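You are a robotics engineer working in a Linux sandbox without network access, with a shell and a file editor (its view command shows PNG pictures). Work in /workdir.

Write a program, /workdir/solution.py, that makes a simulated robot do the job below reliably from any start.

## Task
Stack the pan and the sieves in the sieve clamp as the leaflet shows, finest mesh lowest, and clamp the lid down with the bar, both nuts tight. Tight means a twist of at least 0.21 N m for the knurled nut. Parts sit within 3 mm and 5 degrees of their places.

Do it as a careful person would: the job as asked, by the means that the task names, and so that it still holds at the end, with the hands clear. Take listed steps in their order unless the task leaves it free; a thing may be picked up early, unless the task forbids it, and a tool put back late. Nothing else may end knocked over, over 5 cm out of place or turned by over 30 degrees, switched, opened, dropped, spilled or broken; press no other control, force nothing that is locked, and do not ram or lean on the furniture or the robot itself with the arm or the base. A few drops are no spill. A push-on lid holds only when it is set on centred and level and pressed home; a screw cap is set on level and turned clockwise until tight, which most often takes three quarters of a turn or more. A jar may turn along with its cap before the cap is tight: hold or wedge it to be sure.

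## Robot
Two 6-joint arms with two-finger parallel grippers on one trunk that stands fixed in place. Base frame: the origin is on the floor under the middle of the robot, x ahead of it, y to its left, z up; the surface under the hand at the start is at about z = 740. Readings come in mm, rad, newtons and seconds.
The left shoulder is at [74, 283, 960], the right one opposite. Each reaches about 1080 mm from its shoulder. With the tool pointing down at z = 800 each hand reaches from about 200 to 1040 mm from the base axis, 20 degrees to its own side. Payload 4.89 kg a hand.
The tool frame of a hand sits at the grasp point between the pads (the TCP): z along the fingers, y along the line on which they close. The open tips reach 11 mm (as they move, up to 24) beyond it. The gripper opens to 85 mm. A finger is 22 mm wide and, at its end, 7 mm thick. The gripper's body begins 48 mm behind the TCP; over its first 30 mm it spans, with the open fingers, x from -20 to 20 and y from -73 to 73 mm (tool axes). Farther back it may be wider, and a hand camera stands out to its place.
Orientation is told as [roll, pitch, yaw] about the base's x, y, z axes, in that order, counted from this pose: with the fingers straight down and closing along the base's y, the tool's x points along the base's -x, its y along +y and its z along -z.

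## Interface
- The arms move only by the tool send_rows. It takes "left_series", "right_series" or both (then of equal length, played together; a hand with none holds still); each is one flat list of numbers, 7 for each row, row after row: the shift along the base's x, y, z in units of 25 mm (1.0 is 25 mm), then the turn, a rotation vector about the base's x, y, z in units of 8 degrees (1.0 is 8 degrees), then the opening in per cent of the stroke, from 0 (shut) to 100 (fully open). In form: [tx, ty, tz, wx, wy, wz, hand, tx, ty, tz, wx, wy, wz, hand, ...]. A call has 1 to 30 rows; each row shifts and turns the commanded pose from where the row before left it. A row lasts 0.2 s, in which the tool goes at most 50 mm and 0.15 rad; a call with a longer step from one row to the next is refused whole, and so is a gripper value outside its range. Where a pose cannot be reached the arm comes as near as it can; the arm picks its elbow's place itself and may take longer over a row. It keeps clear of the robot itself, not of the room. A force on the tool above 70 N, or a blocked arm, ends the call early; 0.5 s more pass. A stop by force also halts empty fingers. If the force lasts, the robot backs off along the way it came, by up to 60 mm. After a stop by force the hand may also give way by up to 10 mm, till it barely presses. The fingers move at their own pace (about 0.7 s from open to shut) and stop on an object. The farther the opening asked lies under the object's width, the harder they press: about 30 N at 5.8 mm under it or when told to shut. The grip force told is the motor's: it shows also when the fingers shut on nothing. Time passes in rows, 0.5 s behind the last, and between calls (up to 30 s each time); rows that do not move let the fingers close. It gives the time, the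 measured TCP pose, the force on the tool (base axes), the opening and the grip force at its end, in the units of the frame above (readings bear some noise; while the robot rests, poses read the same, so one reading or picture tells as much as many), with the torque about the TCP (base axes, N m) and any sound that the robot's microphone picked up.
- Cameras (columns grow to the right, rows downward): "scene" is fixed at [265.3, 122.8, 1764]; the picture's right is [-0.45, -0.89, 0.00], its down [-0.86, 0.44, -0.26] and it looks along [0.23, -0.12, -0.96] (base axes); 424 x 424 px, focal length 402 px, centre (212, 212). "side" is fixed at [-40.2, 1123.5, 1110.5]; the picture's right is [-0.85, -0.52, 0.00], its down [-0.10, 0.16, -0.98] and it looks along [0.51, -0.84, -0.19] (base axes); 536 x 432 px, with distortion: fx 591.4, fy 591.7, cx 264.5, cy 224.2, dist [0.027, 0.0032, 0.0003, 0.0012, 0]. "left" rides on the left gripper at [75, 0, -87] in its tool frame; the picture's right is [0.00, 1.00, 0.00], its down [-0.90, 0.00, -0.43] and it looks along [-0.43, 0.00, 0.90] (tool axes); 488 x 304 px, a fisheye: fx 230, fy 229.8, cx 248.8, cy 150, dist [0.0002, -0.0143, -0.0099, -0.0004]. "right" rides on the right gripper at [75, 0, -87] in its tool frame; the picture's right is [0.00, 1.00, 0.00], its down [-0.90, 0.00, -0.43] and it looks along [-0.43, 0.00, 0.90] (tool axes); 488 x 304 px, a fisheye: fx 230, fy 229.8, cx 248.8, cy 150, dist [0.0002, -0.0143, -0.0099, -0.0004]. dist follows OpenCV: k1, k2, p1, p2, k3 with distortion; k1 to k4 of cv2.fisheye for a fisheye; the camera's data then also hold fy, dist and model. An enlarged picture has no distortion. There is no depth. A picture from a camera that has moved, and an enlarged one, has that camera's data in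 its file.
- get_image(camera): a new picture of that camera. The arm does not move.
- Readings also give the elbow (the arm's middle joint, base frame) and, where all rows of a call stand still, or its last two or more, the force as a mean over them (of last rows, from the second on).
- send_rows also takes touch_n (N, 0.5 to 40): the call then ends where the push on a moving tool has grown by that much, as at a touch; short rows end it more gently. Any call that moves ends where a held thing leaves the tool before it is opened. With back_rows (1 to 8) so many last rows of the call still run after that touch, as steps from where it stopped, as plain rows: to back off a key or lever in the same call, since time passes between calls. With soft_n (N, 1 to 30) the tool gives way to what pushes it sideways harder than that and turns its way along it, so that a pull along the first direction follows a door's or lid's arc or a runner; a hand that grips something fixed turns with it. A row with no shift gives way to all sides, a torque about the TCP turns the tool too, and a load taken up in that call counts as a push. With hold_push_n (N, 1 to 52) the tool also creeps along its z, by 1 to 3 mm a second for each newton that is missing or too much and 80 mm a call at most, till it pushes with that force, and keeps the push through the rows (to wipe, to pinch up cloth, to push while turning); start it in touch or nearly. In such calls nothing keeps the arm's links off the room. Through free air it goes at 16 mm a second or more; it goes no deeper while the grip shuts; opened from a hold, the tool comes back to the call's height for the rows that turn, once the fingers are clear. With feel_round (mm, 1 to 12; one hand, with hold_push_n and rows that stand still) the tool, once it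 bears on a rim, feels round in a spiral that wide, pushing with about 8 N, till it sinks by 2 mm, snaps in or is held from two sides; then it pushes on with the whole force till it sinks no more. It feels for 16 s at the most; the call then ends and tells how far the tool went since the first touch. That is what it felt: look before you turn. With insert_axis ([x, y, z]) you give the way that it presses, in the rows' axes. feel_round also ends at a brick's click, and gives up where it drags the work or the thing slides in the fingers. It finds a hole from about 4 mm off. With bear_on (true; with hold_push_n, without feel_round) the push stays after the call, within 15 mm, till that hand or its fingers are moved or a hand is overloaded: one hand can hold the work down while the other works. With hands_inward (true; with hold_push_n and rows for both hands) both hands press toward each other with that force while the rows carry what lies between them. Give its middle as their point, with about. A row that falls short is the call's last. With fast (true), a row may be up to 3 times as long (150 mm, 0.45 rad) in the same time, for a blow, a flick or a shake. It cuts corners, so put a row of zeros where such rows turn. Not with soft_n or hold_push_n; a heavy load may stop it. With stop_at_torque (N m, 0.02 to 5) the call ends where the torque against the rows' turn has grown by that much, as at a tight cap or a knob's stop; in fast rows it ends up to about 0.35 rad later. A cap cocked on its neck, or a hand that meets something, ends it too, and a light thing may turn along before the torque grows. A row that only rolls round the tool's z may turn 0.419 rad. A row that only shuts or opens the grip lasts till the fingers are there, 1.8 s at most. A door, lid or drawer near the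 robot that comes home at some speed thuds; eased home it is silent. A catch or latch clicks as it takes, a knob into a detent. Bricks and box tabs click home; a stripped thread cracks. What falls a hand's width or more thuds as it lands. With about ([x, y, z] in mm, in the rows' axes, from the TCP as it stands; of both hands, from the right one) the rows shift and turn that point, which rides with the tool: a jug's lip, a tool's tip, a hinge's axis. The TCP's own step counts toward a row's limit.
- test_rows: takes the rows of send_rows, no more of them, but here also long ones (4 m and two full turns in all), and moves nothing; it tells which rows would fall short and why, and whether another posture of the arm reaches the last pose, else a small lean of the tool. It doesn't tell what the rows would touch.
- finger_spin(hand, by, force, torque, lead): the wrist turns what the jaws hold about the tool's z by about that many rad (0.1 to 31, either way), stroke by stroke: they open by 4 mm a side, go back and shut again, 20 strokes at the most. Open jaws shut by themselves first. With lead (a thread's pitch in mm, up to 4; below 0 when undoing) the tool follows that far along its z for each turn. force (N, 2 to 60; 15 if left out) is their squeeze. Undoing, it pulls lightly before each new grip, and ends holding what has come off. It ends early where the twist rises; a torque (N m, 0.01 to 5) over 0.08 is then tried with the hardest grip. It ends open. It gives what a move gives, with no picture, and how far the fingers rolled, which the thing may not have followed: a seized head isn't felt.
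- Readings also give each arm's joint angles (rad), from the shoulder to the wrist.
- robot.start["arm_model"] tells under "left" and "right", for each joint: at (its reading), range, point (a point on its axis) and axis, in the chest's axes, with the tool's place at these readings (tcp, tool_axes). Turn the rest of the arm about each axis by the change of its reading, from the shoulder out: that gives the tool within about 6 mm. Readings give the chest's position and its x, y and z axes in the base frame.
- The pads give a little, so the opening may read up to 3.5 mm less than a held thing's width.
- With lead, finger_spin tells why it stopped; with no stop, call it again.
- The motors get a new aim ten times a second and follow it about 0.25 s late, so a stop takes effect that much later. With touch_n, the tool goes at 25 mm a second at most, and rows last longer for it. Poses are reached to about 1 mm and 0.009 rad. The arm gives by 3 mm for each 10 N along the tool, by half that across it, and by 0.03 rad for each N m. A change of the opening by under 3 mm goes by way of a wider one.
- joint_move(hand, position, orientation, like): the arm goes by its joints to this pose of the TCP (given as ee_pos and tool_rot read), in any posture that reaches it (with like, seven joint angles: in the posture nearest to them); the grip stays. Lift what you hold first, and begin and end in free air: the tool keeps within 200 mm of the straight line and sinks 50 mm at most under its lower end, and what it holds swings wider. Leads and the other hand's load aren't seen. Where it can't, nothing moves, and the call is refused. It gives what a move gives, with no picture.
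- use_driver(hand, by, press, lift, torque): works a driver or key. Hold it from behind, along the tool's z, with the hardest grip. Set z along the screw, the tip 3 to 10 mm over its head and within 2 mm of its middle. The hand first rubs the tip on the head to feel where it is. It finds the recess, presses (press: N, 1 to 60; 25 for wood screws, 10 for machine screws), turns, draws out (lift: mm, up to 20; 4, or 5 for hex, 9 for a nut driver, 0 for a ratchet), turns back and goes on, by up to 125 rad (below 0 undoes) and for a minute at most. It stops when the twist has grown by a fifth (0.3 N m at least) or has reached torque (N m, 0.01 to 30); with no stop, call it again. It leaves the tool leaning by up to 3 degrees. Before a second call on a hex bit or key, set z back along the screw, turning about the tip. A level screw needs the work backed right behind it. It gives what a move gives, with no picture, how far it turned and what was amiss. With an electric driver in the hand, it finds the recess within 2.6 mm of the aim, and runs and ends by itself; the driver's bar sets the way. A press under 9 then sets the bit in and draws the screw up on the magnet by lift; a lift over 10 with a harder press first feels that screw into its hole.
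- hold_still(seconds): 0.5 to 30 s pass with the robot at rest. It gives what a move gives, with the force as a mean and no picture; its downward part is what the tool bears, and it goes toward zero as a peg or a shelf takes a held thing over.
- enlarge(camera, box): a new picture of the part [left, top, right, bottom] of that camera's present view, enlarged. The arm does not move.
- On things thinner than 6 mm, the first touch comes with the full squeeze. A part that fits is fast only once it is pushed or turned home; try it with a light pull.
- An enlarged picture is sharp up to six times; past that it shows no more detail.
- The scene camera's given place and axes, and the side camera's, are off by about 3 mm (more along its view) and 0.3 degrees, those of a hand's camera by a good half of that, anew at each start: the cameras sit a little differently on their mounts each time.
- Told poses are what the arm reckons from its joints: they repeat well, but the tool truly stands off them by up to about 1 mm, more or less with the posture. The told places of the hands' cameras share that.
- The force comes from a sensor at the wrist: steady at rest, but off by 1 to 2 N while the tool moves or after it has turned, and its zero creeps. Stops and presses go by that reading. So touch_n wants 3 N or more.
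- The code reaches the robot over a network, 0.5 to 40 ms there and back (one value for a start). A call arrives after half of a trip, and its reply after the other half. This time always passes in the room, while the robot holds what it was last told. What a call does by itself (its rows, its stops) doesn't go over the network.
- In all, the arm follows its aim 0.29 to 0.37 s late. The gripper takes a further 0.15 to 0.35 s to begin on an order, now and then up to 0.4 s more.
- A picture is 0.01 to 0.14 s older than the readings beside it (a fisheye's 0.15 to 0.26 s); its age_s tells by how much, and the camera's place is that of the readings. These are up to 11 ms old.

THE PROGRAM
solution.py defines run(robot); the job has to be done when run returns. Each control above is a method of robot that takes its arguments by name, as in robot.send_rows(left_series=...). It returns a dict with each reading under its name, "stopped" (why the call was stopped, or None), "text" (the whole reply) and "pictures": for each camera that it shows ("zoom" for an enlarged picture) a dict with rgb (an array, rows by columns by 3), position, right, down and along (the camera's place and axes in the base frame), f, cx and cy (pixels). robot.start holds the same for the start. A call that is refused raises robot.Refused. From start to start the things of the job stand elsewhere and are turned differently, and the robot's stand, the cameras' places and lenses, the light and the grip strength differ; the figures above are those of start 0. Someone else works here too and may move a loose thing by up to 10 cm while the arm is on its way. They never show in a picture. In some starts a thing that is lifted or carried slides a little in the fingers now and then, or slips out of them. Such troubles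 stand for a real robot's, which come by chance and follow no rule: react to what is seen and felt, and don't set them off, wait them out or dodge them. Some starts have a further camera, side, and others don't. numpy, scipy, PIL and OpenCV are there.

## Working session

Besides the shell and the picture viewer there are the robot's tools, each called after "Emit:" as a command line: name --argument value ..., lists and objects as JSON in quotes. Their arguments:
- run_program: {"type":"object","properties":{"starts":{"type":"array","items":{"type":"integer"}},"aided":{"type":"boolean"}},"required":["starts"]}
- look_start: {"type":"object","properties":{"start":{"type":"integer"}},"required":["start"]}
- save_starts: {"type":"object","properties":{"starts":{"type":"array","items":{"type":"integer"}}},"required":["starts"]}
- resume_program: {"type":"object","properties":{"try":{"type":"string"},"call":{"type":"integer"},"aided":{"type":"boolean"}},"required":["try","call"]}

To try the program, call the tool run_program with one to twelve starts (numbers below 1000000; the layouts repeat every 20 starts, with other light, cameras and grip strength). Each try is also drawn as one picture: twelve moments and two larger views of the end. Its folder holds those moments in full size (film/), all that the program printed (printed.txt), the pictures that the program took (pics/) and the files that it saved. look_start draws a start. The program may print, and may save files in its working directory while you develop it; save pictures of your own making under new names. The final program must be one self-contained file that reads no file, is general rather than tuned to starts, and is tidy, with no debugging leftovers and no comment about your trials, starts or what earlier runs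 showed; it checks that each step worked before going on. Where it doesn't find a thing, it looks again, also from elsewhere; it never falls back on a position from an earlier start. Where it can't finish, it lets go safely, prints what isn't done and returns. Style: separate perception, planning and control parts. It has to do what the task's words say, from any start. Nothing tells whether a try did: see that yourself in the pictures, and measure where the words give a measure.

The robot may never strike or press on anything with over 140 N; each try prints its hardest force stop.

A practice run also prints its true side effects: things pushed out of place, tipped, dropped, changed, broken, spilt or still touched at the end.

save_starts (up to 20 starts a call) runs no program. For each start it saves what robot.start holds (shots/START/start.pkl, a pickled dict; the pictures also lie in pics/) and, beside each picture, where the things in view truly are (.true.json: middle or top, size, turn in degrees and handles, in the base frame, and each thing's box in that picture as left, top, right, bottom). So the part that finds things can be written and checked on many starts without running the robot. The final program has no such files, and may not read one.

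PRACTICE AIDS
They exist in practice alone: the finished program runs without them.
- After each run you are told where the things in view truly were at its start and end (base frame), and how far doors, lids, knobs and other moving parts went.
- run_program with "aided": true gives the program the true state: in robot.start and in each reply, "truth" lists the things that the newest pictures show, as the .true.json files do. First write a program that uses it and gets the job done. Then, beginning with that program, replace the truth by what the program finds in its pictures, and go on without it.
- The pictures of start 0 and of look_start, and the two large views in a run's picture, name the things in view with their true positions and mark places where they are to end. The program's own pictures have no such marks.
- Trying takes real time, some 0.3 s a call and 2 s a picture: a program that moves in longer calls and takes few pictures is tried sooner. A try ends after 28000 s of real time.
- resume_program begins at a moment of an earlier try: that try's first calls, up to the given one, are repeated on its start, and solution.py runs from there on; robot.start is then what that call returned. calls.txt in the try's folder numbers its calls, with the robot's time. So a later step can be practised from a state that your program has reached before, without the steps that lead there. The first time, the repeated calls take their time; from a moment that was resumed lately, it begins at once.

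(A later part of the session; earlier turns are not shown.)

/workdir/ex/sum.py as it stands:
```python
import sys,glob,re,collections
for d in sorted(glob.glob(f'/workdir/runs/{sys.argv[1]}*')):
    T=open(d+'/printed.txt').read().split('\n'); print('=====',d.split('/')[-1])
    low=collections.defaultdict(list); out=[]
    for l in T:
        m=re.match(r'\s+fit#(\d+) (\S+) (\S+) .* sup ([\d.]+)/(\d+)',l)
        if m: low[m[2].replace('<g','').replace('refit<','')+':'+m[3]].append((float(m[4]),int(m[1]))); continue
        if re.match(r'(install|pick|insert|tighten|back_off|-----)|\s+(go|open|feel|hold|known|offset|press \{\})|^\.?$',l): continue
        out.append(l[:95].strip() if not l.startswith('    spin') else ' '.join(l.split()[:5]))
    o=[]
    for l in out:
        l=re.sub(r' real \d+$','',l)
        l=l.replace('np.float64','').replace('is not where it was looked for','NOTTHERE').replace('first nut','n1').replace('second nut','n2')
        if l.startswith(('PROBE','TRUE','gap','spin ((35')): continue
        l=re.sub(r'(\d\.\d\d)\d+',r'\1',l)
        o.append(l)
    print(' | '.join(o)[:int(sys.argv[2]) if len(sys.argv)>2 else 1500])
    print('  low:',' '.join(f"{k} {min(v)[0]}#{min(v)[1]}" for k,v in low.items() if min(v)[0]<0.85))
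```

```bash
cd /workdir; python3 ex/sum.py 028 | cut -c1-260; cat ex/hooks.py
```

```text
===== 028_start211
survey | pan: the pan left the fingers | survey | bar: the bar NOTTHERE | survey | spin (35.18,) (35.18, False) r | spin (35.18,) (35.18, False) r | spin ((9.29), 0.25) (3.91, True) | twist 0.4 True (0.45, -0.03, 11, 'stopped in row 6 (right hand): the torque 
  low: check_clamp:CLAMP+ 0.73#66 hover:BAR 0.28#72
===== 028_start212
survey | spin (35.18,) (35.18, False) r | spin (35.18,) (35.18, False) r | spin (7.53, 0.25) (3.7, True) | twist 0.4 True (0.41, -0.04, 28, 'stopped in row 14 (right hand): the torque grew by the am | spin ((9.43), 0.25) (1.69, True) | twist 0.4 True (0.37, -0
  low: check_clamp:CLAMP+ 0.81#86 sight<sight_seat:SIEVE 0.84#33 inspect:LID 0.83#59 inspect:BAR 0.83#67
===== 028_start213
survey | green sieve: the green sieve NOTTHERE | survey | spin (35.18,) (35.18, False) r | spin (35.18,) (35.18, False) r | spin (7.53, 0.25) (3.50, True) | twist 0.4 True (0.43, 0.01, 19, 'stopped in row 10 (right hand): the torque grew by the amo | spin (7.5
  low: hover:SIEVE 0.46#28 check_clamp:CLAMP+ 0.81#22 sight<sight_seat:CLAMP 0.79#9 sight<sight_seat:SIEVE 0.76#17
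===== 028_start214
survey | spin (35.18,) (35.18, False) r | spin (35.18,) (35.18, False) r | spin (7.53, 0.25) (3.35, True) | twist 0.4 False (0.38, 0.09, 68, None, 22.8) | twist 0.4 False (0.26, 0.11, 68, None, 23.0) | twist 0.35 True (0.2, 0.02, 30, 'stopped in row 15 (right 
  low: check_clamp:CLAMP+ 0.72#78 sight<check_clamp:ROD_TIP 0.84#23 sight<sight_seat:CLAMP 0.81#9 sight<sight_seat:SIEVE 0.81#57
===== 028_start215
survey | spin (35.18,) (35.18, False) r | spin (35.18,) (35.18, False) r | spin ((8.22), 0.25) (3.80, True) | twist 0.4 True (0.46, -0.02, 15, 'stopped in row 8 (right hand): the torque grew by the amo | spin ((8.54), 0.25) (0.80, True) | twist 0.4 True (0.41,
  low: sight<sight_seat:SIEVE 0.81#33 measure_hold:LID 0.84#61 inspect:BAR 0.71#67 sight<check_clamp:ROD_TIP_IN_BAR 0.82#87 sight<sight_seat:ROD_TIP_IN_BAR 0.81#89
===== 028_start216
survey | spin (35.18,) (35.18, False) r | spin (35.18,) (35.18, False) r | spin ((7.54), 0.25) (3.71, True) | twist 0.4 True (0.41, 0.06, 20, 'stopped in row 10 (right hand): the torque grew by the amo | spin ((7.82), 0.25) (1.39, True) | twist 0.4 True (0.38,
  low: sight<check_clamp:ROD_TIP_IN_BAR 0.82#79
===== 028_start217
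survey | spin (35.18,) (35.18, False) r | spin (35.18,) (35.18, False) r | spin (7.53, 0.25) (3.47, True) | twist 0.4 True (0.4, 0.01, 14, 'stopped in row 8 (right hand): the torque grew by the amoun | spin (7.53, 0.25) (1.72, True) | twist 0.4 True (0.41, -0.
  low: check_clamp:CLAMP+ 0.79#86 sight<sight_seat:CLAMP 0.8#9 sight<sight_seat:SIEVE 0.79#25 inspect:LID 0.83#59 measure_hold:LID 0.78#61 sight<check_clamp:ROD_TIP_IN_BAR 0.3#79
===== 028_start218
survey | spin (35.18,) (35.18, False) r | spin (35.18,) (35.18, False) r | spin ((11.14), 0.25) (3.52, True) | twist 0.4 False (0.51, 0.08, 69, None, 25.0) | twist 0.4 True (0.4, 0.01, 14, 'stopped in row 8 (right hand): the torque grew by the amoun | spin ((1
  low: sight<sight_seat:SIEVE 0.82#17 sight<check_clamp:ROD_TIP_IN_BAR 0.27#79
===== 028_start219
survey | blue sieve: the blue sieve NOTTHERE | survey | search_likely blue sieve | spin (35.18,) (35.18, False) l | spin (35.18,) (35.18, False) l | spin ((8.71), 0.25) (3.45, True) | twist 0.4 False (0.25, 0.09, 68, None, 20.9) | twist 0.4 False (0.41, 0.12, 
  low: inspect:SIEVE 0.46#22 check_clamp:CLAMP+ 0.8#67 sight<sight_seat:SIEVE 0.84#17 inspect:LID 0.84#64 measure_hold:LID 0.79#66 measure_hold:BAR 0.84#74 sight<sight_seat:ROD_TIP 0.8#78 sight<check_clamp:ROD_TIP_IN_BAR 0.84#84 find_nut:NUT 0.22#105
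===== 028_start220
survey | pan: the pan NOTTHERE | survey | yellow sieve: the yellow sieve NOTTHERE | survey | search_likely yellow sieve | spin (35.18,) (35.18, False) l | spin (35.18,) (35.18, False) r | spin ((10.39), 0.25) (3.43, True) | twist 0.4 True (0.46, 0.01, 5, 'stop
  low: inspect:SIEVE 0.49#38 hover:SIEVE 0.48#4 check_clamp:CLAMP+ 0.74#53 sight<sight_seat:CLAMP 0.76#12 sight<sight_seat:SIEVE 0.77#20 inspect:LID 0.84#66 measure_hold:LID 0.83#68 sight<sight_seat:ROD_TIP 0.83#80 sight<check_clamp:ROD_TIP_IN_BAR 0.81#86
===== 028_start221
survey | set_aside right | spin (35.18,) (35.18, False) r | spin (35.18,) (35.18, False) r | spin ((12.24), 0.25) (3.54, True) | twist 0.4 True (0.44, 0.07, 9, 'stopped in row 5 (right hand): the torque grew by the amoun | spin ((8.54), 0.25) (1.41, True) | tw
  low: check_clamp:CLAMP+ 0.81#54 sight<sight_seat:SIEVE 0.84#17 inspect:LID 0.79#59 sight<check_clamp:ROD_TIP_IN_BAR 0.78#90
===== 028_start222
survey | set_aside left | set_aside left | drag bar | spin (35.18,) (35.18, False) r | spin (35.18,) (35.18, False) r | spin (7.53, 0.25) (3.40, True) | twist 0.4 False (0.42, 0.04, 69, None, 21.9) | twist 0.4 False (0.36, -0.04, 69, None, 22.0) | twist 0.35 T
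  low: check_clamp:CLAMP+ 0.78#85 sight<check_clamp:ROD_TIP 0.84#26 sight<sight_seat:CLAMP 0.81#9 sight<sight_seat:SIEVE 0.83#20 inspect:LID 0.8#65 sight<sight_seat:ROD_TIP 0.83#80


# ---------------- dev hooks ----------------
import pickle as _pk, time as _tm, traceback as _tb, sys as _sys
np.set_printoptions(precision=1, suppress=True, linewidth=220)
_LOG=[]; _PICS=[]; _ST={}
_fit0=fit_shape; _init0=View.__init__
def _name(shape): return next((k for k,v in globals().items() if v is shape),'CLAMP+')
def _init(self,picture,camera=None,blockers=()):
    _init0(self,picture,camera,blockers); self.idx=len(_PICS)
    _PICS.append({k:picture[k] for k in picture if k in('rgb','position','right','down','along','f','fy','cx','cy','model','dist')})
View.__init__=_init
def _pl(f): return (f.p.copy(),f.R.copy())
def fit_shape(shape,frame,views,spread,tries=2):
    t=_tm.time(); r=_fit0(shape,frame,views,spread,tries); who=_sys._getframe(1).f_code.co_name
    if who not in('find_things','<listcomp>','fit_part','fit_from'):
        who+='<'+_sys._getframe(2).f_code.co_name
        _LOG.append(dict(who=who,shape=_name(shape),stacked=list(_ST['job'].bench.stacked) if hasattr(_ST.get('job'),'bench') else [],frame=_pl(frame),spread=spread.copy(),fit=_pl(r.frame),support=r.support,count=r.count,
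            views=[(v.idx,_pl(v.camera),[(_name(s),[dict(vars(x)) for x in s.solids],_pl(f)) for s,f in v.blockers]) for v in views]))
        print(f'  fit#{len(_LOG)-1} {who} {_name(shape)} p{r.frame.p} d{r.frame.p-frame.p} tilt {r.frame.tilt/DEG:.1f} yaw {r.frame.yaw/DEG:.1f} sup {r.support:.2f}/{r.count} {_tm.time()-t:.1f}s')
    return r
_fp0=fit_part
def fit_part(kind,frame,view,ground):
    t=_tm.time(); r=_fp0(kind,frame,view,ground); views=[view]
    _LOG.append(dict(who='inspect',shape=_name(kind.shape),stacked=[],frame=_pl(frame),spread=None,things={n:_pl(f) for n,f in ground.__self__.frames.items()},fit=_pl(r.frame),support=r.support,count=r.count,
            views=[(v.idx,_pl(v.camera),[(_name(s),[dict(vars(x)) for x in s.solids],_pl(f)) for s,f in v.blockers]) for v in views]))
    print(f'  fit#{len(_LOG)-1} inspect {_name(kind.shape)} p{r.frame.p} d{r.frame.p-frame.p} tilt {r.frame.tilt/DEG:.1f} yaw {r.frame.yaw/DEG:.1f} sup {r.support:.2f}/{r.count} {_tm.time()-t:.1f}s')
    return r
def _wrap(cls,n,after=None):
    f=getattr(cls,n)
    def g(self,*a,**k):
        if after is None: print(f'{n}',*[getattr(x,'side',x) for x in a if isinstance(x,(str,Hand))],'real %.0f'%(_tm.time()-_ST['t0']))
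        if cls is Job: _ST['job']=self
        r=f(self,*a,**k)
        if after: after(self,a,k,r)
        return r
    setattr(cls,n,g)
def _st(h):
    R=h.reading; return f"{h.side[0]} {h.pose.p} yaw {h.pose.yaw/DEG:.0f} tilt {h.pose.tilt/DEG:.1f} F{R[h.side+'_wrist_force']} w {h.width} t {R['time_s']} {(R['stopped'] or '')[:70]} {R.get('heard','')}"
for _n in ('survey','search_table','search_likely','pick','set_aside','insert','install','tighten','back_off','drag'):
    if hasattr(Job,_n): _wrap(Job,_n)
_wrap(Job,'take_in',lambda s,a,k,r:print('  known',{n[:7]:f.p[:2].round().tolist() for n,f in s.bench.frames.items()},'missing',s.missing()))
_wrap(Job,'measure_hold',lambda s,a,k,r:print('  hold',a[0].hold.p,'tilt %.1f yaw %.1f'%(a[0].hold.tilt/DEG,a[0].hold.yaw/DEG)))
_wrap(Job,'find_nut',lambda s,a,k,r:print('  gap %.1f'%r[1]))
_wrap(Job,'sight_seat',lambda s,a,k,r:print('  offset',r))
_wrap(Hand,'go',lambda s,a,k,r:print('    go',len(a),_st(s),'err',np.round(s.pose.p-a[-1].p,1)))
_wrap(Hand,'feel',lambda s,a,k,r:print('    feel',_st(s)))
_wrap(Hand,'press',lambda s,a,k,r:print('    press',k,_st(s),''))
_wrap(Hand,'set_opening',lambda s,a,k,r:print('    open',a[0],_st(s)))
_wrap(Hand,'twist',lambda s,a,k,r:print('    twist',a[1],r,_ST.get('tw')))
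_send0=Hand.send
def _send(self,steps,**o):
    r=_send0(self,steps,**o)
    if 'stop_at_torque' in o: _ST['tw']=(round(o['stop_at_torque'],2),self.torque,round((self.arm.azimuth(self.pose.p)+0.6-self.arm.unwound_yaw(self.pose))/DEG),r,self.reading[self.side+'_grasp_force'])
    if 'heard' in self.reading['text'] or 'sound' in self.reading['text']: print('SOUND',[l for l in self.reading['text'].split('\n') if 'heard' in l or 'sound' in l])
    return r
Hand.send=_send
_wrap(Hand,'spin',lambda s,a,k,r:print('    spin',a,r,_st(s)))
_work0=Job.work
_pic0=Hand.picture
def _picture(self,box):
    reply=self.robot.enlarge(camera=self.side,box=[int(side) for side in box]); _ST['truth']=reply.get('truth'); return reply['pictures']['zoom']
Hand.picture=_picture
def _nuts():
    T=_ST.get('truth') or []
    if isinstance(T,dict): T=T.get('things',T)
    try: return [(t['centre'],t['yaw'],t['tilt']) for t in T if 'nut' in t['name'] or t['name']=='sieve clamp']
    except Exception: return str(T)[:300]
_wrap(Job,'find_nut',lambda s,a,k,r:print('TRUE',_nuts()) if _ST.get('truth') else None)
def _probe(job):
    _work0(job)
    if not PROBE: return
    hand=next(h for h in job.hands if not h.is_at(h.rest))
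    for name,sgn in ((NUTS[0],-1),(NUTS[1],-1),(NUTS[0],1)):
        hold=grasp_holds(NUT_KIND,0.0)[0]; pl=best_placing(job.bench,hand.arm,name,hold)
        if not pl: continue
        pose=pl[1]; job.bring(hand,pose.raised(APPROACH-8)); nut,_=job.find_nut(hand,name); n0=_nuts()
        grasp=nut@(job.bench.seat(name).inverse()@pose); hand.go(grasp.raised(20),grasp); tq=[hand.reading[hand.side+'_torque'][2]]; hand.set_opening(0)
        tq.append(hand.reading[hand.side+'_torque'][2])
        for k in range(6):
            hand.send([np.array([0,0,0,0,0,sgn*0.015*(1+k)])]); tq.append(hand.reading[hand.side+'_torque'][2])
        g=hand.reading[hand.side+'_grasp_force']
        hand.set_opening(42); hand.go(hand.pose.raised(APPROACH)); job.find_nut(hand,name)
        print('PROBE',name,sgn,g,tq,n0,'->',_nuts())
def _topple(job,name,target):
    global best_grasp
    kind=KINDS[name]; bench=job.bench; bg0=best_grasp
    def rev(bench,arm,name,avoid=()):
        frame=bench.frames[name]; planner=Planner(arm,closing_balls(kind),bench.obstacles(but=[name])); lean=(45 if frame.tilt<1 else 135)*DEG; o=[]
        for hold in grasp_holds(kind,lean)+grasp_holds(kind,-lean):
            pose=frame@hold.inverse()
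            if pose.tilt<53*DEG and (room:=min(planner.clearance(approach_to(pose),pose),planner.clearance(pose,pose.shifted(UP*45))))>1: o.append((room-abs(arm.unwound_yaw(pose)-arm.azimuth(pose.p)),hold))
        return max(o,key=lambda x:x[0],default=None)
    job.ensure_known(name); job.set_aside(job.pick(name))
    for t in (90,180)[:1+(target>90)]:
        best_grasp=rev
        try: hand=job.pick(name)
        finally: best_grasp=bg0
        k=copy.copy(kind); KINDS[name]=k; k.__class__=type('K',(Kind,),{'rests':property(lambda s:[r for r in kind.rests if abs(r[0]-t*DEG)<.01])})
        try: job.set_aside(hand)
        finally: KINDS[name]=kind
    del bench.frames[name]; job.doubted.add(name); print('TOPPLED',name,target)
def _righting(job):
    for name,target in PLAN:
        try: _topple(job,name,target)
        except Setback as e: print('TOPPLE FAILED',e); job.back_off(); continue
        def step(name):
            job.ensure_known(name); job.set_aside(job.fetch(name))
        job.persist(step,name); print('RIGHTED',name)
_travel0=Hand.travel
def _travel(self,goal,obstacles):
    if self.load in _ST.get('drops',{}) and _sys._getframe(2).f_code.co_name=='insert':
        share=_ST['drops'].pop(self.load); corners=Planner(self.arm,self.body(),obstacles).route(self.pose,goal)
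        if corners:
            P=[Frame(p,R) for a,b in zip([self.pose]+corners,corners) for p,R in zip(*self.arm.sweep(a,b,40,0.13))]; n=max(1,int(share*len(P)))
            steps=[a.step_to(b) for a,b in zip([self.pose]+P,P)]; self.send(steps[:n]); name=self.load; print('DROP',name,round(share,2),self.held.p); _ST['just']=1
            self.opening=min(self.width+8,85); self.load=None; self.send(steps[n:n+3]+[np.zeros(6)]); self.opening=0; self.load=name; self.send([np.zeros(6)])
    return _travel0(self,goal,obstacles)
Hand.travel=_travel
def _work(job):
    rng=np.random.default_rng(int(job.robot.start['pictures']['scene']['rgb'].sum()))
    if MODE=='right':
        global PLAN
        PLAN=[(NUTS[0],180),(SIEVES[rng.integers(7)],180),(NUTS[1],90)]; return _righting(job)
    if MODE in('nuts','sieves'):
        def step(name):
            try: job.stack_up_to(name)
            except Setback as e:
                if not _ST.pop('just',0): raise
                job.back_off()
        for name in PARTS:
            for k in range({'bar':2,NUTS[0]:4,NUTS[1]:4}.get(name,0) if MODE=='nuts' else int(name in PARTS[:8])):
                if name in job.bench.stacked: break
                _ST['drops']={name:rng.uniform(0.1,1)}; job.persist(step,name)
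            _ST['drops']={}; job.persist(job.stack_up_to,name)
    if MODE=='drop': _ST['drops']={PARTS[i]:rng.uniform(0.05,1) for i in [rng.integers(7),rng.integers(7,9),rng.integers(9,11)]}
    _probe(job)
#MODE#
Job.work=_work
_run0=run
def run(robot):
    _ST['t0']=_tm.time()
    try: _run0(robot)
    except Exception: print(_tb.format_exc())
    finally:
        _pk.dump((_LOG,_PICS),open('log.pkl','wb')); print('END real %.0f cpu %.0f'%(_tm.time()-_ST['t0'],_tm.process_time())); print(' '*2400+'.')
```

```bash
cd /workdir; grep -n "finger_spin" runs/028_start219/calls.txt | cut -c1-400; ls runs | tail -60 | tr '\n' ' '
```

```text
231:231 591.4 s finger_spin
232:232 653.7 s finger_spin
233:233 675.1 s finger_spin
254:254 780.9 s finger_spin
255:255 844.2 s finger_spin
256:256 866.5 s finger_spin
264:264 906.2 s finger_spin
297:297 1064.5 s finger_spin
329:329 1172.5 s finger_spin
357:357 1322.0 s finger_spin
358:358 1339.6 s finger_spin
017_start131 017_start132 017_start133 017_start135 018_start121 018_start134 018_start136 018_start137 018_start138 018_start139 018_start140 018_start143 018_start144 018_start146 018_start152 018_start153 019_start100 019_start104 019_start109 020_start104 021_start141 021_start142 021_start145 021_start147 021_start150 021_start151 022_start148 022_start149 022_start154 022_start155 022_start156 022_start157 023_start158 023_start159 023_start160 023_start161 026_start201 026_start202 026_start203 026_start204 026_start205 026_start206 027_start201 027_start206 027_start207 027_start208 027_start209 027_start210 028_start211 028_start212 028_start213 028_start214 028_start215 028_start216 028_start217 028_start218 028_start219 028_start220 028_start221 028_start222 
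```

```bash
cd /workdir; grep -h "PROBE" runs/*/printed.txt | cut -c1-420 | head -40; grep -l PROBE runs/*/printed.txt
```

```text
PROBE first nut 0.25 turned -15.3 [-0.17, 0.22, -0.19] 21.9 stopped in row 11 (right hand): the torque grew by the amount asked; the commanded pose is now the measured one
PROBE first nut 0.4 turned -14.9 [-0.15, -0.01, -0.12] 21.9 stopped in row 11 (right hand): the torque grew by the amount asked; the commanded pose is now the measured one
PROBE second nut 0.25 turned -8.3 [0.06, 0.14, -0.21] 21.8 stopped in row 7 (right hand): the torque grew by the amount asked; the commanded pose is now the measured one
PROBE second nut 0.4 turned -34.0 [-0.37, 0.7, 0.32] 21.3 None
PROBE second nut 0.6 turned -33.9 [-0.22, 0.4, 0.25] 21.1 None
PROBE first nut 0.25 turned -0.9 [0.02, -0.03, -0.28] 30.4 stopped in row 3 (right hand): the torque grew by the amount asked; the commanded pose is now the measured one
PROBE first nut 0.4 turned -19.5 [-0.01, -0.06, -0.32] 29.3 stopped in row 14 (right hand): the torque grew by the amount asked; the commanded pose is now the measured one
PROBE second nut 0.25 turned -0.9 [-0.06, 0.01, -0.23] 29.5 stopped in row 3 (right hand): the torque grew by the amount asked; the commanded pose is now the measured one
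PROBE second nut 0.4 turned -18.6 [0.31, -0.09, -0.13] 30.1 stopped in row 12 (right hand): the torque grew by the amount asked; the commanded pose is now the measured one
PROBE second nut 0.6 turned -33.4 [-0.03, -0.12, 0.52] 29.6 None
PROBE first nut 0.25 turned -1.2 [-0.1, 0.0, -0.21] 23.0 stopped in row 3 (right hand): the torque grew by the amount asked; the commanded pose is now the measured one
PROBE first nut 0.4 turned -34.1 [0.16, 0.2, 0.25] 23.0 None
PROBE second nut 0.25 turned -0.4 [0.04, 0.14, -0.07] 22.4 stopped in row 3 (right hand): the torque grew by the amount asked; the commanded pose is now the measured one
PROBE second nut 0.4 turned -33.9 [0.16, 0.13, 0.29] 22.6 None
PROBE second nut 0.6 turned -34.2 [0.09, 0.11, 0.23] 23.1 None
PROBE first nut 0.25 turned -2.3 [0.13, 0.1, -0.25] 33.8 stopped in row 4 (right hand): the torque grew by the amount asked; the commanded pose is now the measured one
PROBE first nut 0.4 turned -12.2 [0.01, 0.01, -0.2] 34.4 stopped in row 8 (right hand): the torque grew by the amount asked; the commanded pose is now the measured one
PROBE second nut 0.25 turned -1.0 [0.03, -0.04, -0.31] 33.2 stopped in row 3 (right hand): the torque grew by the amount asked; the commanded pose is now the measured one
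PROBE second nut 0.4 turned -1.5 [0.04, 0.09, -0.26] 34.1 stopped in row 3 (right hand): the torque grew by the amount asked; the commanded pose is now the measured one
PROBE second nut 0.6 turned -32.9 [-0.09, 0.23, 0.04] 34.3 stopped in row 20 (right hand): the torque grew by the amount asked; the commanded pose is now the measured one
PROBE first nut 0.25 turned -0.9 [0.04, 0.03, -0.09] 35.2 stopped in row 3 (right hand): the torque grew by the amount asked; the commanded pose is now the measured one
PROBE first nut 0.4 turned -9.4 [-0.09, 0.0, -0.09] 34.8 stopped in row 7 (right hand): the torque grew by the amount asked; the commanded pose is now the measured one
PROBE second nut 0.25 turned -0.4 [-0.02, 0.02, -0.12] 35.1 stopped in row 2 (right hand): the torque grew by the amount asked; the commanded pose is now the measured one
PROBE second nut 0.4 turned -0.5 [0.05, 0.0, -0.11] 34.5 stopped in row 3 (right hand): the torque grew by the amount asked; the commanded pose is now the measured one
PROBE second nut 0.6 turned -34.3 [-0.52, -0.02, 0.28] 34.7 None
PROBE first nut 0.25 turned -1.6 [0.14, 0.15, -0.25] 40.5 stopped in row 3 (right hand): the torque grew by the amount asked; the commanded pose is now the measured one
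PROBE first nut 0.4 turned -20.0 [0.04, -0.05, -0.12] 41.3 stopped in row 13 (right hand): the torque grew by the amount asked; the commanded pose is now the measured one
PROBE second nut 0.25 turned -4.5 [0.26, 0.02, -0.14] 40.7 stopped in row 4 (right hand): the torque grew by the amount asked; the commanded pose is now the measured one
PROBE second nut 0.4 turned -2.6 [0.01, -0.14, -0.2] 41.4 stopped in row 3 (right hand): the torque grew by the amount asked; the commanded pose is now the measured one
PROBE second nut 0.6 turned -3.1 [0.1, -0.1, -0.02] 40.7 stopped in row 4 (right hand): the torque grew by the amount asked; the commanded pose is now the measured one
PROBE first nut 0.25 turned -1.0 [-0.11, -0.04, -0.09] 31.8 stopped in row 3 (left hand): the torque grew by the amount asked; the commanded pose is now the measured one
PROBE first nut 0.4 turned -34.1 [-0.08, -0.01, 0.23] 31.3 None
PROBE second nut 0.25 turned -1.3 [0.04, -0.05, -0.32] 32.3 stopped in row 3 (left hand): the torque grew by the amount asked; the commanded pose is now the measured one
PROBE second nut 0.4 turned -1.4 [0.06, -0.04, -0.23] 32.2 stopped in row 3 (left hand): the torque grew by the amount asked; the commanded pose is now the measured one
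PROBE second nut 0.6 turned -33.8 [-0.02, -0.14, 0.46] 32.1 None
PROBE first nut 0.25 turned -1.1 [0.01, -0.04, -0.28] 33.6 stopped in row 3 (right hand): the torque grew by the amount asked; the commanded pose is now the measured one
PROBE first nut 0.4 turned -7.9 [0.04, -0.04, -0.27] 33.8 stopped in row 7 (right hand): the torque grew by the amount asked; the commanded pose is now the measured one
PROBE second nut 0.25 turned -7.1 [-0.04, -0.07, -0.32] 34.2 stopped in row 6 (right hand): the torque grew by the amount asked; the commanded pose is now the measured one
PROBE second nut 0.4 turned -2.1 [-0.04, 0.07, -0.23] 33.9 stopped in row 3 (right hand): the torque grew by the amount asked; the commanded pose is now the measured one
PROBE second nut 0.6 turned -33.7 [-0.07, 0.04, 0.49] 33.7 None
runs/017_start121/printed.txt
runs/017_start122/printed.txt
runs/017_start125/printed.txt
runs/017_start127/printed.txt
runs/017_start128/printed.txt
runs/017_start129/printed.txt
runs/017_start130/printed.txt
runs/017_start131/printed.txt
runs/017_start135/printed.txt
runs/018_start121/printed.txt
runs/018_start134/printed.txt
runs/018_start136/printed.txt
runs/018_start137/printed.txt
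runs/018_start138/printed.txt
runs/018_start139/printed.txt
runs/018_start140/printed.txt
runs/018_start143/printed.txt
runs/018_start144/printed.txt
runs/018_start152/printed.txt
runs/018_start153/printed.txt
runs/021_start141/printed.txt
runs/021_start142/printed.txt
runs/021_start145/printed.txt
runs/021_start147/printed.txt
runs/021_start150/printed.txt
runs/021_start151/printed.txt
```

```bash
cd /workdir; grep -h "PROBE\|twist\|TRUE" runs/021_start141/printed.txt runs/021_start145/printed.txt | cut -c1-420 | head -70
```

```text
TRUE [([536.0, -152.0, 843.0], -31.0, 0), ([841.0, -365.0, 752.0], 177.0, 0), ([589.0, -183.0, 942.0], -147.0, 0)]
TRUE [([536.0, -152.0, 843.0], -31.0, 0), ([483.0, -120.0, 942.0], -16.0, 0), ([589.0, -183.0, 942.0], -146.0, 0)]
TRUE [([536.0, -152.0, 843.0], -31.0, 0), ([483.0, -120.0, 942.0], -16.0, 0), ([589.0, -183.0, 942.0], -146.0, 0)]
    spin (np.float64(4.488541511964955), 0.25) (3.648, True) r [ 482.3 -120.2  958.3] yaw 30 tilt 0.2 F[0.9, -0.8, -0.1] w 44.8 t 893.0 the twist at the wrist rose to the torque asked for 
    twist 0.4 True (0.36, 0.08, 6, 'stopped in row 4 (right hand): the torque grew by the amount asked; the commanded pose is now the measured one', 41.6)
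TRUE [([536.0, -152.0, 843.0], -31.0, 0), ([483.0, -120.0, 941.0], 129.0, 0), ([589.0, -183.0, 942.0], -145.0, 0)]
TRUE [([536.0, -152.0, 843.0], -31.0, 0), ([483.0, -120.0, 941.0], 129.0, 0), ([589.0, -183.0, 942.0], -145.0, 0)]
    spin (np.float64(4.292368104920273), 0.25) (1.361, True) r [ 589.3 -183.3  958.9] yaw -95 tilt 0.2 F[-6.6, 2.7, 2.2] w 44.0 t 929.2 the twist at the wrist rose to the torque asked for 
    twist 0.4 True (0.42, -0.14, 59, 'stopped in row 27 (right hand): the torque grew by the amount asked; the commanded pose is now the measured one', 42.2)
TRUE [([536.0, -152.0, 843.0], -31.0, 0), ([483.0, -120.0, 941.0], 129.0, 0), ([589.0, -183.0, 941.0], 64.0, 0)]
TRUE [([536.0, -152.0, 843.0], -31.0, 0), ([483.0, -120.0, 941.0], 129.0, 0), ([589.0, -183.0, 941.0], 64.0, 0)]
    spin (np.float64(1.1678008601882406), 0.25) (0.349, True) r [ 482.3 -120.3  958.3] yaw -9 tilt 0.0 F[-2.0, 0.8, 0.7] w 44.0 t 972.5 the twist at the wrist rose to the torque asked for 
    twist 0.4 True (0.37, -0.2, 2, 'stopped in row 3 (right hand): the torque grew by the amount asked; the commanded pose is now the measured one', 41.6)
TRUE [([536.0, -152.0, 843.0], -31.0, 0), ([483.0, -120.0, 941.0], 129.0, 0), ([589.0, -183.0, 941.0], 64.0, 0)]
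TRUE [([536.0, -152.0, 843.0], -31.0, 0), ([483.0, -120.0, 941.0], 129.0, 0), ([589.0, -183.0, 941.0], 64.0, 0)]
    spin (np.float64(2.0374931414437607), 0.25) (0.0, True) r [ 589.7 -183.5  958.5] yaw 14 tilt 0.3 F[-0.5, 0.3, 0.1] w 44.0 t 1005.5 the twist at the wrist rose to the torque asked for 
    twist 0.4 True (0.46, -0.15, 5, 'stopped in row 4 (right hand): the torque grew by the amount asked; the commanded pose is now the measured one', 41.7)
TRUE [([536.0, -152.0, 843.0], -31.0, 0), ([483.0, -120.0, 941.0], 129.0, 0), ([589.0, -183.0, 941.0], 57.0, 0)]
TRUE [([536.0, -152.0, 843.0], -31.0, 0), ([483.0, -120.0, 941.0], 129.0, 0), ([589.0, -183.0, 941.0], 57.0, 0)]
TRUE [([536.0, -152.0, 843.0], -31.0, 0), ([483.0, -120.0, 941.0], 129.0, 0), ([589.0, -183.0, 941.0], 54.0, 0)]
PROBE first nut -1 42.0 [0.0, -0.08, 0.13, 0.27, 0.45, 0.54, 0.45, 0.21] [([536.0, -152.0, 843.0], -31.0, 0), ([483.0, -120.0, 941.0], 129.0, 0), ([589.0, -183.0, 941.0], 57.0, 0)] -> [([536.0, -152.0, 843.0], -31.0, 0), ([483.0, -120.0, 941.0], 129.0, 0), ([589.0, -183.0, 941.0], 54.0, 0)]
TRUE [([536.0, -152.0, 843.0], -31.0, 0), ([483.0, -120.0, 941.0], 129.0, 0), ([589.0, -183.0, 941.0], 54.0, 0)]
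TRUE [([536.0, -152.0, 843.0], -31.0, 0), ([483.0, -120.0, 941.0], 129.0, 0), ([589.0, -183.0, 941.0], 54.0, 0)]
PROBE second nut -1 41.5 [0.01, 0.08, 0.42, 0.37, 0.33, 0.25, 0.14, 0.05] [([536.0, -152.0, 843.0], -31.0, 0), ([483.0, -120.0, 941.0], 129.0, 0), ([589.0, -183.0, 941.0], 54.0, 0)] -> [([536.0, -152.0, 843.0], -31.0, 0), ([483.0, -120.0, 941.0], 129.0, 0), ([589.0, -183.0, 941.0], 54.0, 0)]
TRUE [([536.0, -152.0, 843.0], -31.0, 0), ([483.0, -120.0, 941.0], 129.0, 0), ([589.0, -183.0, 941.0], 54.0, 0)]
TRUE [([536.0, -152.0, 843.0], -31.0, 0), ([483.0, -120.0, 941.0], 129.0, 0), ([589.0, -183.0, 941.0], 56.0, 0)]
PROBE first nut 1 41.3 [0.0, -0.08, -0.4, -0.47, -0.4, -0.36, -0.18, -0.17] [([536.0, -152.0, 843.0], -31.0, 0), ([483.0, -120.0, 941.0], 129.0, 0), ([589.0, -183.0, 941.0], 54.0, 0)] -> [([536.0, -152.0, 843.0], -31.0, 0), ([483.0, -120.0, 941.0], 129.0, 0), ([589.0, -183.0, 941.0], 56.0, 0)]
TRUE [([782.0, -70.0, 843.0], -9.0, 0), ([678.0, -352.0, 752.0], 123.0, 0), ([843.0, -80.0, 942.0], 166.0, 0)]
TRUE [([781.0, -70.0, 843.0], -9.0, 0), ([720.0, -61.0, 942.0], -54.0, 0), ([843.0, -80.0, 942.0], 166.0, 0)]
TRUE [([781.0, -70.0, 843.0], -9.0, 0), ([720.0, -61.0, 942.0], -54.0, 0), ([843.0, -80.0, 942.0], 166.0, 0)]
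    spin (np.float64(7.546332513588715), 0.25) (3.368, True) r [719.8 -60.7 959.2] yaw -7 tilt 0.2 F[0.0, -1.0, 0.1] w 45.1 t 811.5 the twist at the wrist rose to the torque asked for 
    twist 0.4 False (0.41, 0.27, 68, None, 21.8)
    twist 0.4 False (0.41, 0.2, 68, None, 22.1)
    twist 0.35 True (0.33, -0.09, 41, 'stopped in row 20 (right hand): the torque grew by the amount asked; the commanded pose is now the measured one', 22.1)
TRUE [([781.0, -70.0, 843.0], -9.0, 0), ([720.0, -61.0, 941.0], 89.0, 0), ([843.0, -80.0, 942.0], 167.0, 0)]
TRUE [([781.0, -70.0, 843.0], -9.0, 0), ([720.0, -61.0, 941.0], 89.0, 0), ([843.0, -80.0, 942.0], 167.0, 0)]
    spin (np.float64(8.426766251867322), 0.25) (2.985, True) r [842.9 -79.8 958.8] yaw 22 tilt 0.1 F[0.3, -0.1, -0.1] w 44.4 t 897.0 the twist at the wrist rose to the torque asked for 
    twist 0.4 False (0.37, -0.01, 69, None, 21.9)
    twist 0.4 False (0.41, 0.12, 68, None, 21.6)
    twist 0.35 True (0.34, -0.12, 19, 'stopped in row 10 (right hand): the torque grew by the amount asked; the commanded pose is now the measured one', 21.9)
TRUE [([781.0, -70.0, 843.0], -9.0, 0), ([720.0, -61.0, 941.0], 89.0, 0), ([843.0, -80.0, 941.0], 46.0, 0)]
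TRUE [([781.0, -70.0, 843.0], -9.0, 0), ([720.0, -61.0, 941.0], 89.0, 0), ([843.0, -80.0, 941.0], 46.0, 0)]
    spin (np.float64(5.908348351887952), 0.25) (0.855, True) r [720.3 -60.4 959. ] yaw 42 tilt 0.0 F[-0.1, -0.2, -0.2] w 45.1 t 966.3 the twist at the wrist rose to the torque asked for 
    twist 0.4 False (0.44, 0.21, 68, None, 21.5)
    twist 0.4 True (0.41, -0.05, 42, 'stopped in row 19 (right hand): the torque grew by the amount asked; the commanded pose is now the measured one', 21.7)
TRUE [([781.0, -70.0, 843.0], -9.0, 0), ([720.0, -61.0, 941.0], 89.0, 0), ([843.0, -80.0, 941.0], 46.0, 0)]
TRUE [([781.0, -70.0, 843.0], -9.0, 0), ([720.0, -61.0, 941.0], 89.0, 0), ([843.0, -80.0, 941.0], 46.0, 0)]
    spin (np.float64(2.750712372484099), 0.25) (0.017, True) r [843.4 -79.5 959.1] yaw 27 tilt 0.0 F[0.2, -0.4, 0.0] w 44.4 t 1014.8 the twist at the wrist rose to the torque asked for 
    twist 0.4 True (0.35, -0.12, 25, 'stopped in row 12 (right hand): the torque grew by the amount asked; the commanded pose is now the measured one', 21.9)
TRUE [([781.0, -70.0, 843.0], -9.0, 0), ([720.0, -61.0, 941.0], 89.0, 0), ([843.0, -80.0, 941.0], 41.0, 0)]
TRUE [([781.0, -70.0, 843.0], -9.0, 0), ([720.0, -61.0, 941.0], 89.0, 0), ([843.0, -80.0, 941.0], 41.0, 0)]
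TRUE [([781.0, -70.0, 843.0], -9.0, 0), ([720.0, -61.0, 941.0], 89.0, 0), ([843.0, -80.0, 941.0], 39.0, 0)]
PROBE first nut -1 22.2 [0.01, 0.02, 0.11, 0.09, 0.08, 0.13, 0.34, 0.27] [([781.0, -70.0, 843.0], -9.0, 0), ([720.0, -61.0, 941.0], 89.0, 0), ([843.0, -80.0, 941.0], 41.0, 0)] -> [([781.0, -70.0, 843.0], -9.0, 0), ([720.0, -61.0, 941.0], 89.0, 0), ([843.0, -80.0, 941.0], 39.0, 0)]
TRUE [([781.0, -70.0, 843.0], -9.0, 0), ([720.0, -61.0, 941.0], 89.0, 0), ([843.0, -80.0, 941.0], 39.0, 0)]
TRUE [([781.0, -70.0, 843.0], -9.0, 0), ([720.0, -61.0, 941.0], 89.0, 0), ([843.0, -80.0, 941.0], 39.0, 0)]
PROBE second nut -1 21.4 [0.02, 0.04, 0.25, 0.22, 0.21, 0.17, 0.02, 0.05] [([781.0, -70.0, 843.0], -9.0, 0), ([720.0, -61.0, 941.0], 89.0, 0), ([843.0, -80.0, 941.0], 39.0, 0)] -> [([781.0, -70.0, 843.0], -9.0, 0), ([720.0, -61.0, 941.0], 89.0, 0), ([843.0, -80.0, 941.0], 39.0, 0)]
TRUE [([781.0, -70.0, 843.0], -9.0, 0), ([720.0, -61.0, 941.0], 89.0, 0), ([843.0, -80.0, 941.0], 39.0, 0)]
TRUE [([781.0, -70.0, 843.0], -9.0, 0), ([720.0, -61.0, 941.0], 89.0, 0), ([843.0, -80.0, 941.0], 40.0, 0)]
PROBE first nut 1 21.7 [-0.01, -0.02, -0.12, -0.13, -0.13, -0.1, -0.05, -0.2] [([781.0, -70.0, 843.0], -9.0, 0), ([720.0, -61.0, 941.0], 89.0, 0), ([843.0, -80.0, 941.0], 39.0, 0)] -> [([781.0, -70.0, 843.0], -9.0, 0), ([720.0, -61.0, 941.0], 89.0, 0), ([843.0, -80.0, 941.0], 40.0, 0)]
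```

```bash
cd /workdir; sed -n 250,365p runs/028_start219/calls.txt | cut -c1-200 | head -130; for r in runs/026_start20* runs/027_start2* runs/028_start2*; do echo "$r: $(grep -h '    twist' $r/printed.txt | awk '{printf "%s/%s ", $2, substr($3,1,1)}') grip $(grep -h '    twist' $r/printed.txt | tail -1 | awk '{print $NF}')"; done
```

```text
250 710.1 s enlarge
251 712.6 s send_rows
252 714.1 s send_rows
253 715.8 s send_rows
254 780.9 s finger_spin
255 844.2 s finger_spin
256 866.5 s finger_spin
257 871.4 s send_rows
258 871.4 s enlarge
259 872.9 s send_rows
260 875.3 s send_rows
261 875.4 s enlarge
262 877.2 s send_rows
263 879.0 s send_rows
264 906.2 s finger_spin
265 908.4 s send_rows
266 909.6 s send_rows
267 917.4 s send_rows
268 918.6 s send_rows
269 922.0 s send_rows
270 924.1 s send_rows
271 932.8 s send_rows
272 934.8 s send_rows
273 938.2 s send_rows
274 939.5 s send_rows
275 947.7 s send_rows
276 948.9 s send_rows
277 952.3 s send_rows
278 954.1 s send_rows
279 962.0 s send_rows
280 963.2 s send_rows
281 966.6 s send_rows
282 967.8 s send_rows
283 977.7 s send_rows
284 979.8 s send_rows
285 983.2 s send_rows
286 985.2 s send_rows
287 993.8 s send_rows
288 995.5 s send_rows
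289 997.7 s send_rows
290 997.7 s enlarge
291 999.9 s send_rows
292 1001.1 s send_rows
293 1004.2 s send_rows
294 1004.2 s enlarge
295 1006.0 s send_rows
296 1008.0 s send_rows
297 1064.5 s finger_spin
298 1069.5 s send_rows
299 1070.7 s send_rows
300 1078.1 s send_rows
301 1079.5 s send_rows
302 1083.0 s send_rows
303 1084.8 s send_rows
304 1092.6 s send_rows
305 1093.8 s send_rows
306 1097.2 s send_rows
307 1099.2 s send_rows
308 1106.7 s send_rows
309 1108.3 s send_rows
310 1111.7 s send_rows
311 1112.9 s send_rows
312 1121.6 s send_rows
313 1122.8 s send_rows
314 1126.2 s send_rows
315 1128.0 s send_rows
316 1135.8 s send_rows
317 1137.1 s send_rows
318 1140.5 s send_rows
319 1141.7 s send_rows
320 1145.1 s send_rows
321 1146.3 s send_rows
322 1148.3 s send_rows
323 1148.3 s enlarge
324 1149.5 s send_rows
325 1152.8 s send_rows
326 1152.8 s enlarge
327 1154.6 s send_rows
328 1156.6 s send_rows
329 1172.5 s finger_spin
330 1177.9 s send_rows
331 1179.8 s send_rows
332 1187.6 s send_rows
333 1188.8 s send_rows
334 1192.2 s send_rows
335 1194.2 s send_rows
336 1202.5 s send_rows
337 1204.6 s send_rows
338 1208.0 s send_rows
339 1209.4 s send_rows
340 1217.6 s send_rows
341 1218.9 s send_rows
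342 1222.3 s send_rows
343 1223.7 s send_rows
344 1231.9 s send_rows
345 1233.1 s send_rows
346 1236.5 s send_rows
347 1238.4 s send_rows
348 1240.4 s send_rows
349 1241.6 s send_rows
350 1243.6 s send_rows
351 1243.6 s enlarge
352 1245.0 s send_rows
353 1248.5 s send_rows
354 1248.5 s enlarge
355 1250.3 s send_rows
356 1252.3 s send_rows
357 1322.0 s finger_spin
358 1339.6 s finger_spin
359 1343.0 s send_rows
360 1344.6 s send_rows
361 1352.1 s send_rows
362 1354.1 s send_rows
363 1357.5 s send_rows
364 1359.6 s send_rows
365 1368.6 s send_rows
runs/026_start201:  grip 
runs/026_start202:  grip 
runs/026_start203:  grip 
runs/026_start204:  grip 
runs/026_start205:  grip 
runs/026_start206:  grip 
runs/027_start201: 0.4/F 0.4/F 0.35/F 0.3/T 0.4/F 0.4/T 0.4/F 0.4/F 0.35/T 0.4/F 0.4/F 0.35/F 0.3/T  grip 24.7)
runs/027_start206: 0.4/T 0.4/T 0.4/T 0.4/T  grip 43.0)
runs/027_start207: 0.4/F 0.4/F 0.35/F 0.3/F 0.4/F 0.4/F 0.35/F 0.3/T 0.4/F 0.4/F 0.35/F 0.3/F 0.4/F 0.4/F 0.35/F 0.3/T 0.4/F 0.4/F 0.35/F 0.3/T 0.4/F 0.4/F 0.35/F 0.3/T  grip 19.7)
runs/027_start208: 0.4/F 0.4/F 0.35/T 0.4/T 0.4/F 0.4/T 0.4/F 0.4/F 0.35/T  grip 23.5)
runs/027_start209: 0.4/T 0.4/T 0.4/T 0.4/T  grip 38.7)
runs/027_start210: 0.4/T 0.4/T 0.4/T 0.4/T  grip 43.5)
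runs/028_start211: 0.4/T 0.4/T 0.4/T 0.4/T  grip 33.3)
runs/028_start212: 0.4/T 0.4/T 0.4/T 0.4/T  grip 36.7)
runs/028_start213: 0.4/T 0.4/T 0.4/T 0.4/T  grip 42.9)
runs/028_start214: 0.4/F 0.4/F 0.35/T 0.4/F 0.4/F 0.35/T 0.4/F 0.4/F 0.35/T 0.4/F 0.4/F 0.35/T  grip 22.9)
runs/028_start215: 0.4/T 0.4/T 0.4/T 0.4/T  grip 33.2)
runs/028_start216: 0.4/T 0.4/T 0.4/T 0.4/T  grip 33.1)
runs/028_start217: 0.4/T 0.4/T 0.4/T 0.4/T  grip 28.3)
runs/028_start218: 0.4/F 0.4/T 0.4/T 0.4/T 0.4/T  grip 25.0)
runs/028_start219: 0.4/F 0.4/F 0.35/F 0.3/F 0.27/F 0.24/F 0.4/F 0.4/F 0.35/F 0.3/F 0.27/F 0.24/T 0.4/F 0.4/F 0.35/F 0.3/F 0.27/T 0.4/F 0.4/F 0.35/F 0.3/F 0.27/F 0.24/F  grip 14.1)
runs/028_start220: 0.4/T 0.4/T 0.4/T 0.4/T  grip 40.6)
runs/028_start221: 0.4/T 0.4/T 0.4/T 0.4/T  grip 37.7)
runs/028_start222: 0.4/F 0.4/F 0.35/T 0.4/T 0.4/T 0.4/T  grip 22.0)
```

```bash
cd /workdir
cat > ex/t1.py <<'EOF'
import numpy as np
from scipy.spatial.transform import Rotation
S='left'; R={}
def run(robot):
    R['r']=robot.start
    def rows(rs,**o):
        R['r']=robot.send_rows(**{S+'_series':[float(v) for r in rs for v in r]},**o); return R['r']
    def yaw(): return R['r'][S+'_tool_rot'][2]
    def tq(): return R['r'][S+'_torque'][2]
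    def turn(a,g,per=0.13,tail=3,**o):
        n=max(1,int(np.ceil(abs(a)/per))); return rows(([[0,0,0,0,0,a/n/np.radians(8),g]]*n+[[0,0,0,0,0,0,g]]*tail)[:30],**o)
    def nut():
        T=robot.enlarge(camera=S,box=[200,150,300,250]).get('truth') or []
        if isinstance(T,dict): T=T.get('things',T)
        return [(t['centre'],t['yaw']) for t in T if 'nut' in t['name'] or t['name']=='sieve clamp']
    P0=np.array(R['r'][S+'_ee_pos'])
    def home(g,dz=0):
        d=(P0+[0,0,dz]-np.array(R['r'][S+'_ee_pos']))/25; a=np.radians(3)-yaw(); n=max(1,int(np.ceil(abs(a)/0.13)))
        rows([[*(d/n),0,0,a/n/np.radians(8),g]]*n+[[0,0,0,0,0,0,g]]*3)
    def stroke(thr,per=0.04,ang=1.2,dz=0,**o):
        home(50,dz); t0=tq(); y0=yaw(); rows([[0,0,0,0,0,0,0]]); t1=tq(); w=R['r'][S+'_width']
        if thr: o['stop_at_torque']=max(thr-(t1-t0),0.02)
        r=turn(-ang,0,per,0,**o); t2=tq(); y1=yaw(); g=r[S+'_grasp_force']; st=(r['stopped'] or '')[:50]; w2=r[S+'_width']
        rows([[0,0,0,0,0,0,50]]); t3=tq()
        print(f'thr {thr} per {per} dz {dz} t {t0} {t1} {t2} {t3} turned {np.degrees(y0-y1):.0f} w {w} {w2} g {g} {st} | {nut()}')
        return bool(st)
    print(nut())
    for thr in (0.06,0.1,0.14,0.18,0.21,0.24,0.27):
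        for k in range(5 if thr<0.12 else 1):
            if stroke(thr): break
    stroke(None); stroke(None)
    stroke(None,0.14); stroke(None,0.14)
    stroke(None,0.4); stroke(None,0.4)
    stroke(None,dz=3);stroke(None,dz=7); stroke(None,dz=-3)
    home(50); rows([[0,0,0,0,0,0,0]]); out=[]
    for k in range(24):
        turn(-0.04,0,1,0); out.append((tq(),R['r'][S+'_width']))
    print(out); rows([[0,0,0,0,0,0,50]]); print(nut())
    r=robot.send_rows(right_series=[0,0,0,0,0,0,0.]); print('right grip',r['right_grasp_force'])
EOF
cp ex/t1.py solution.py
```

```text
(no output)
```

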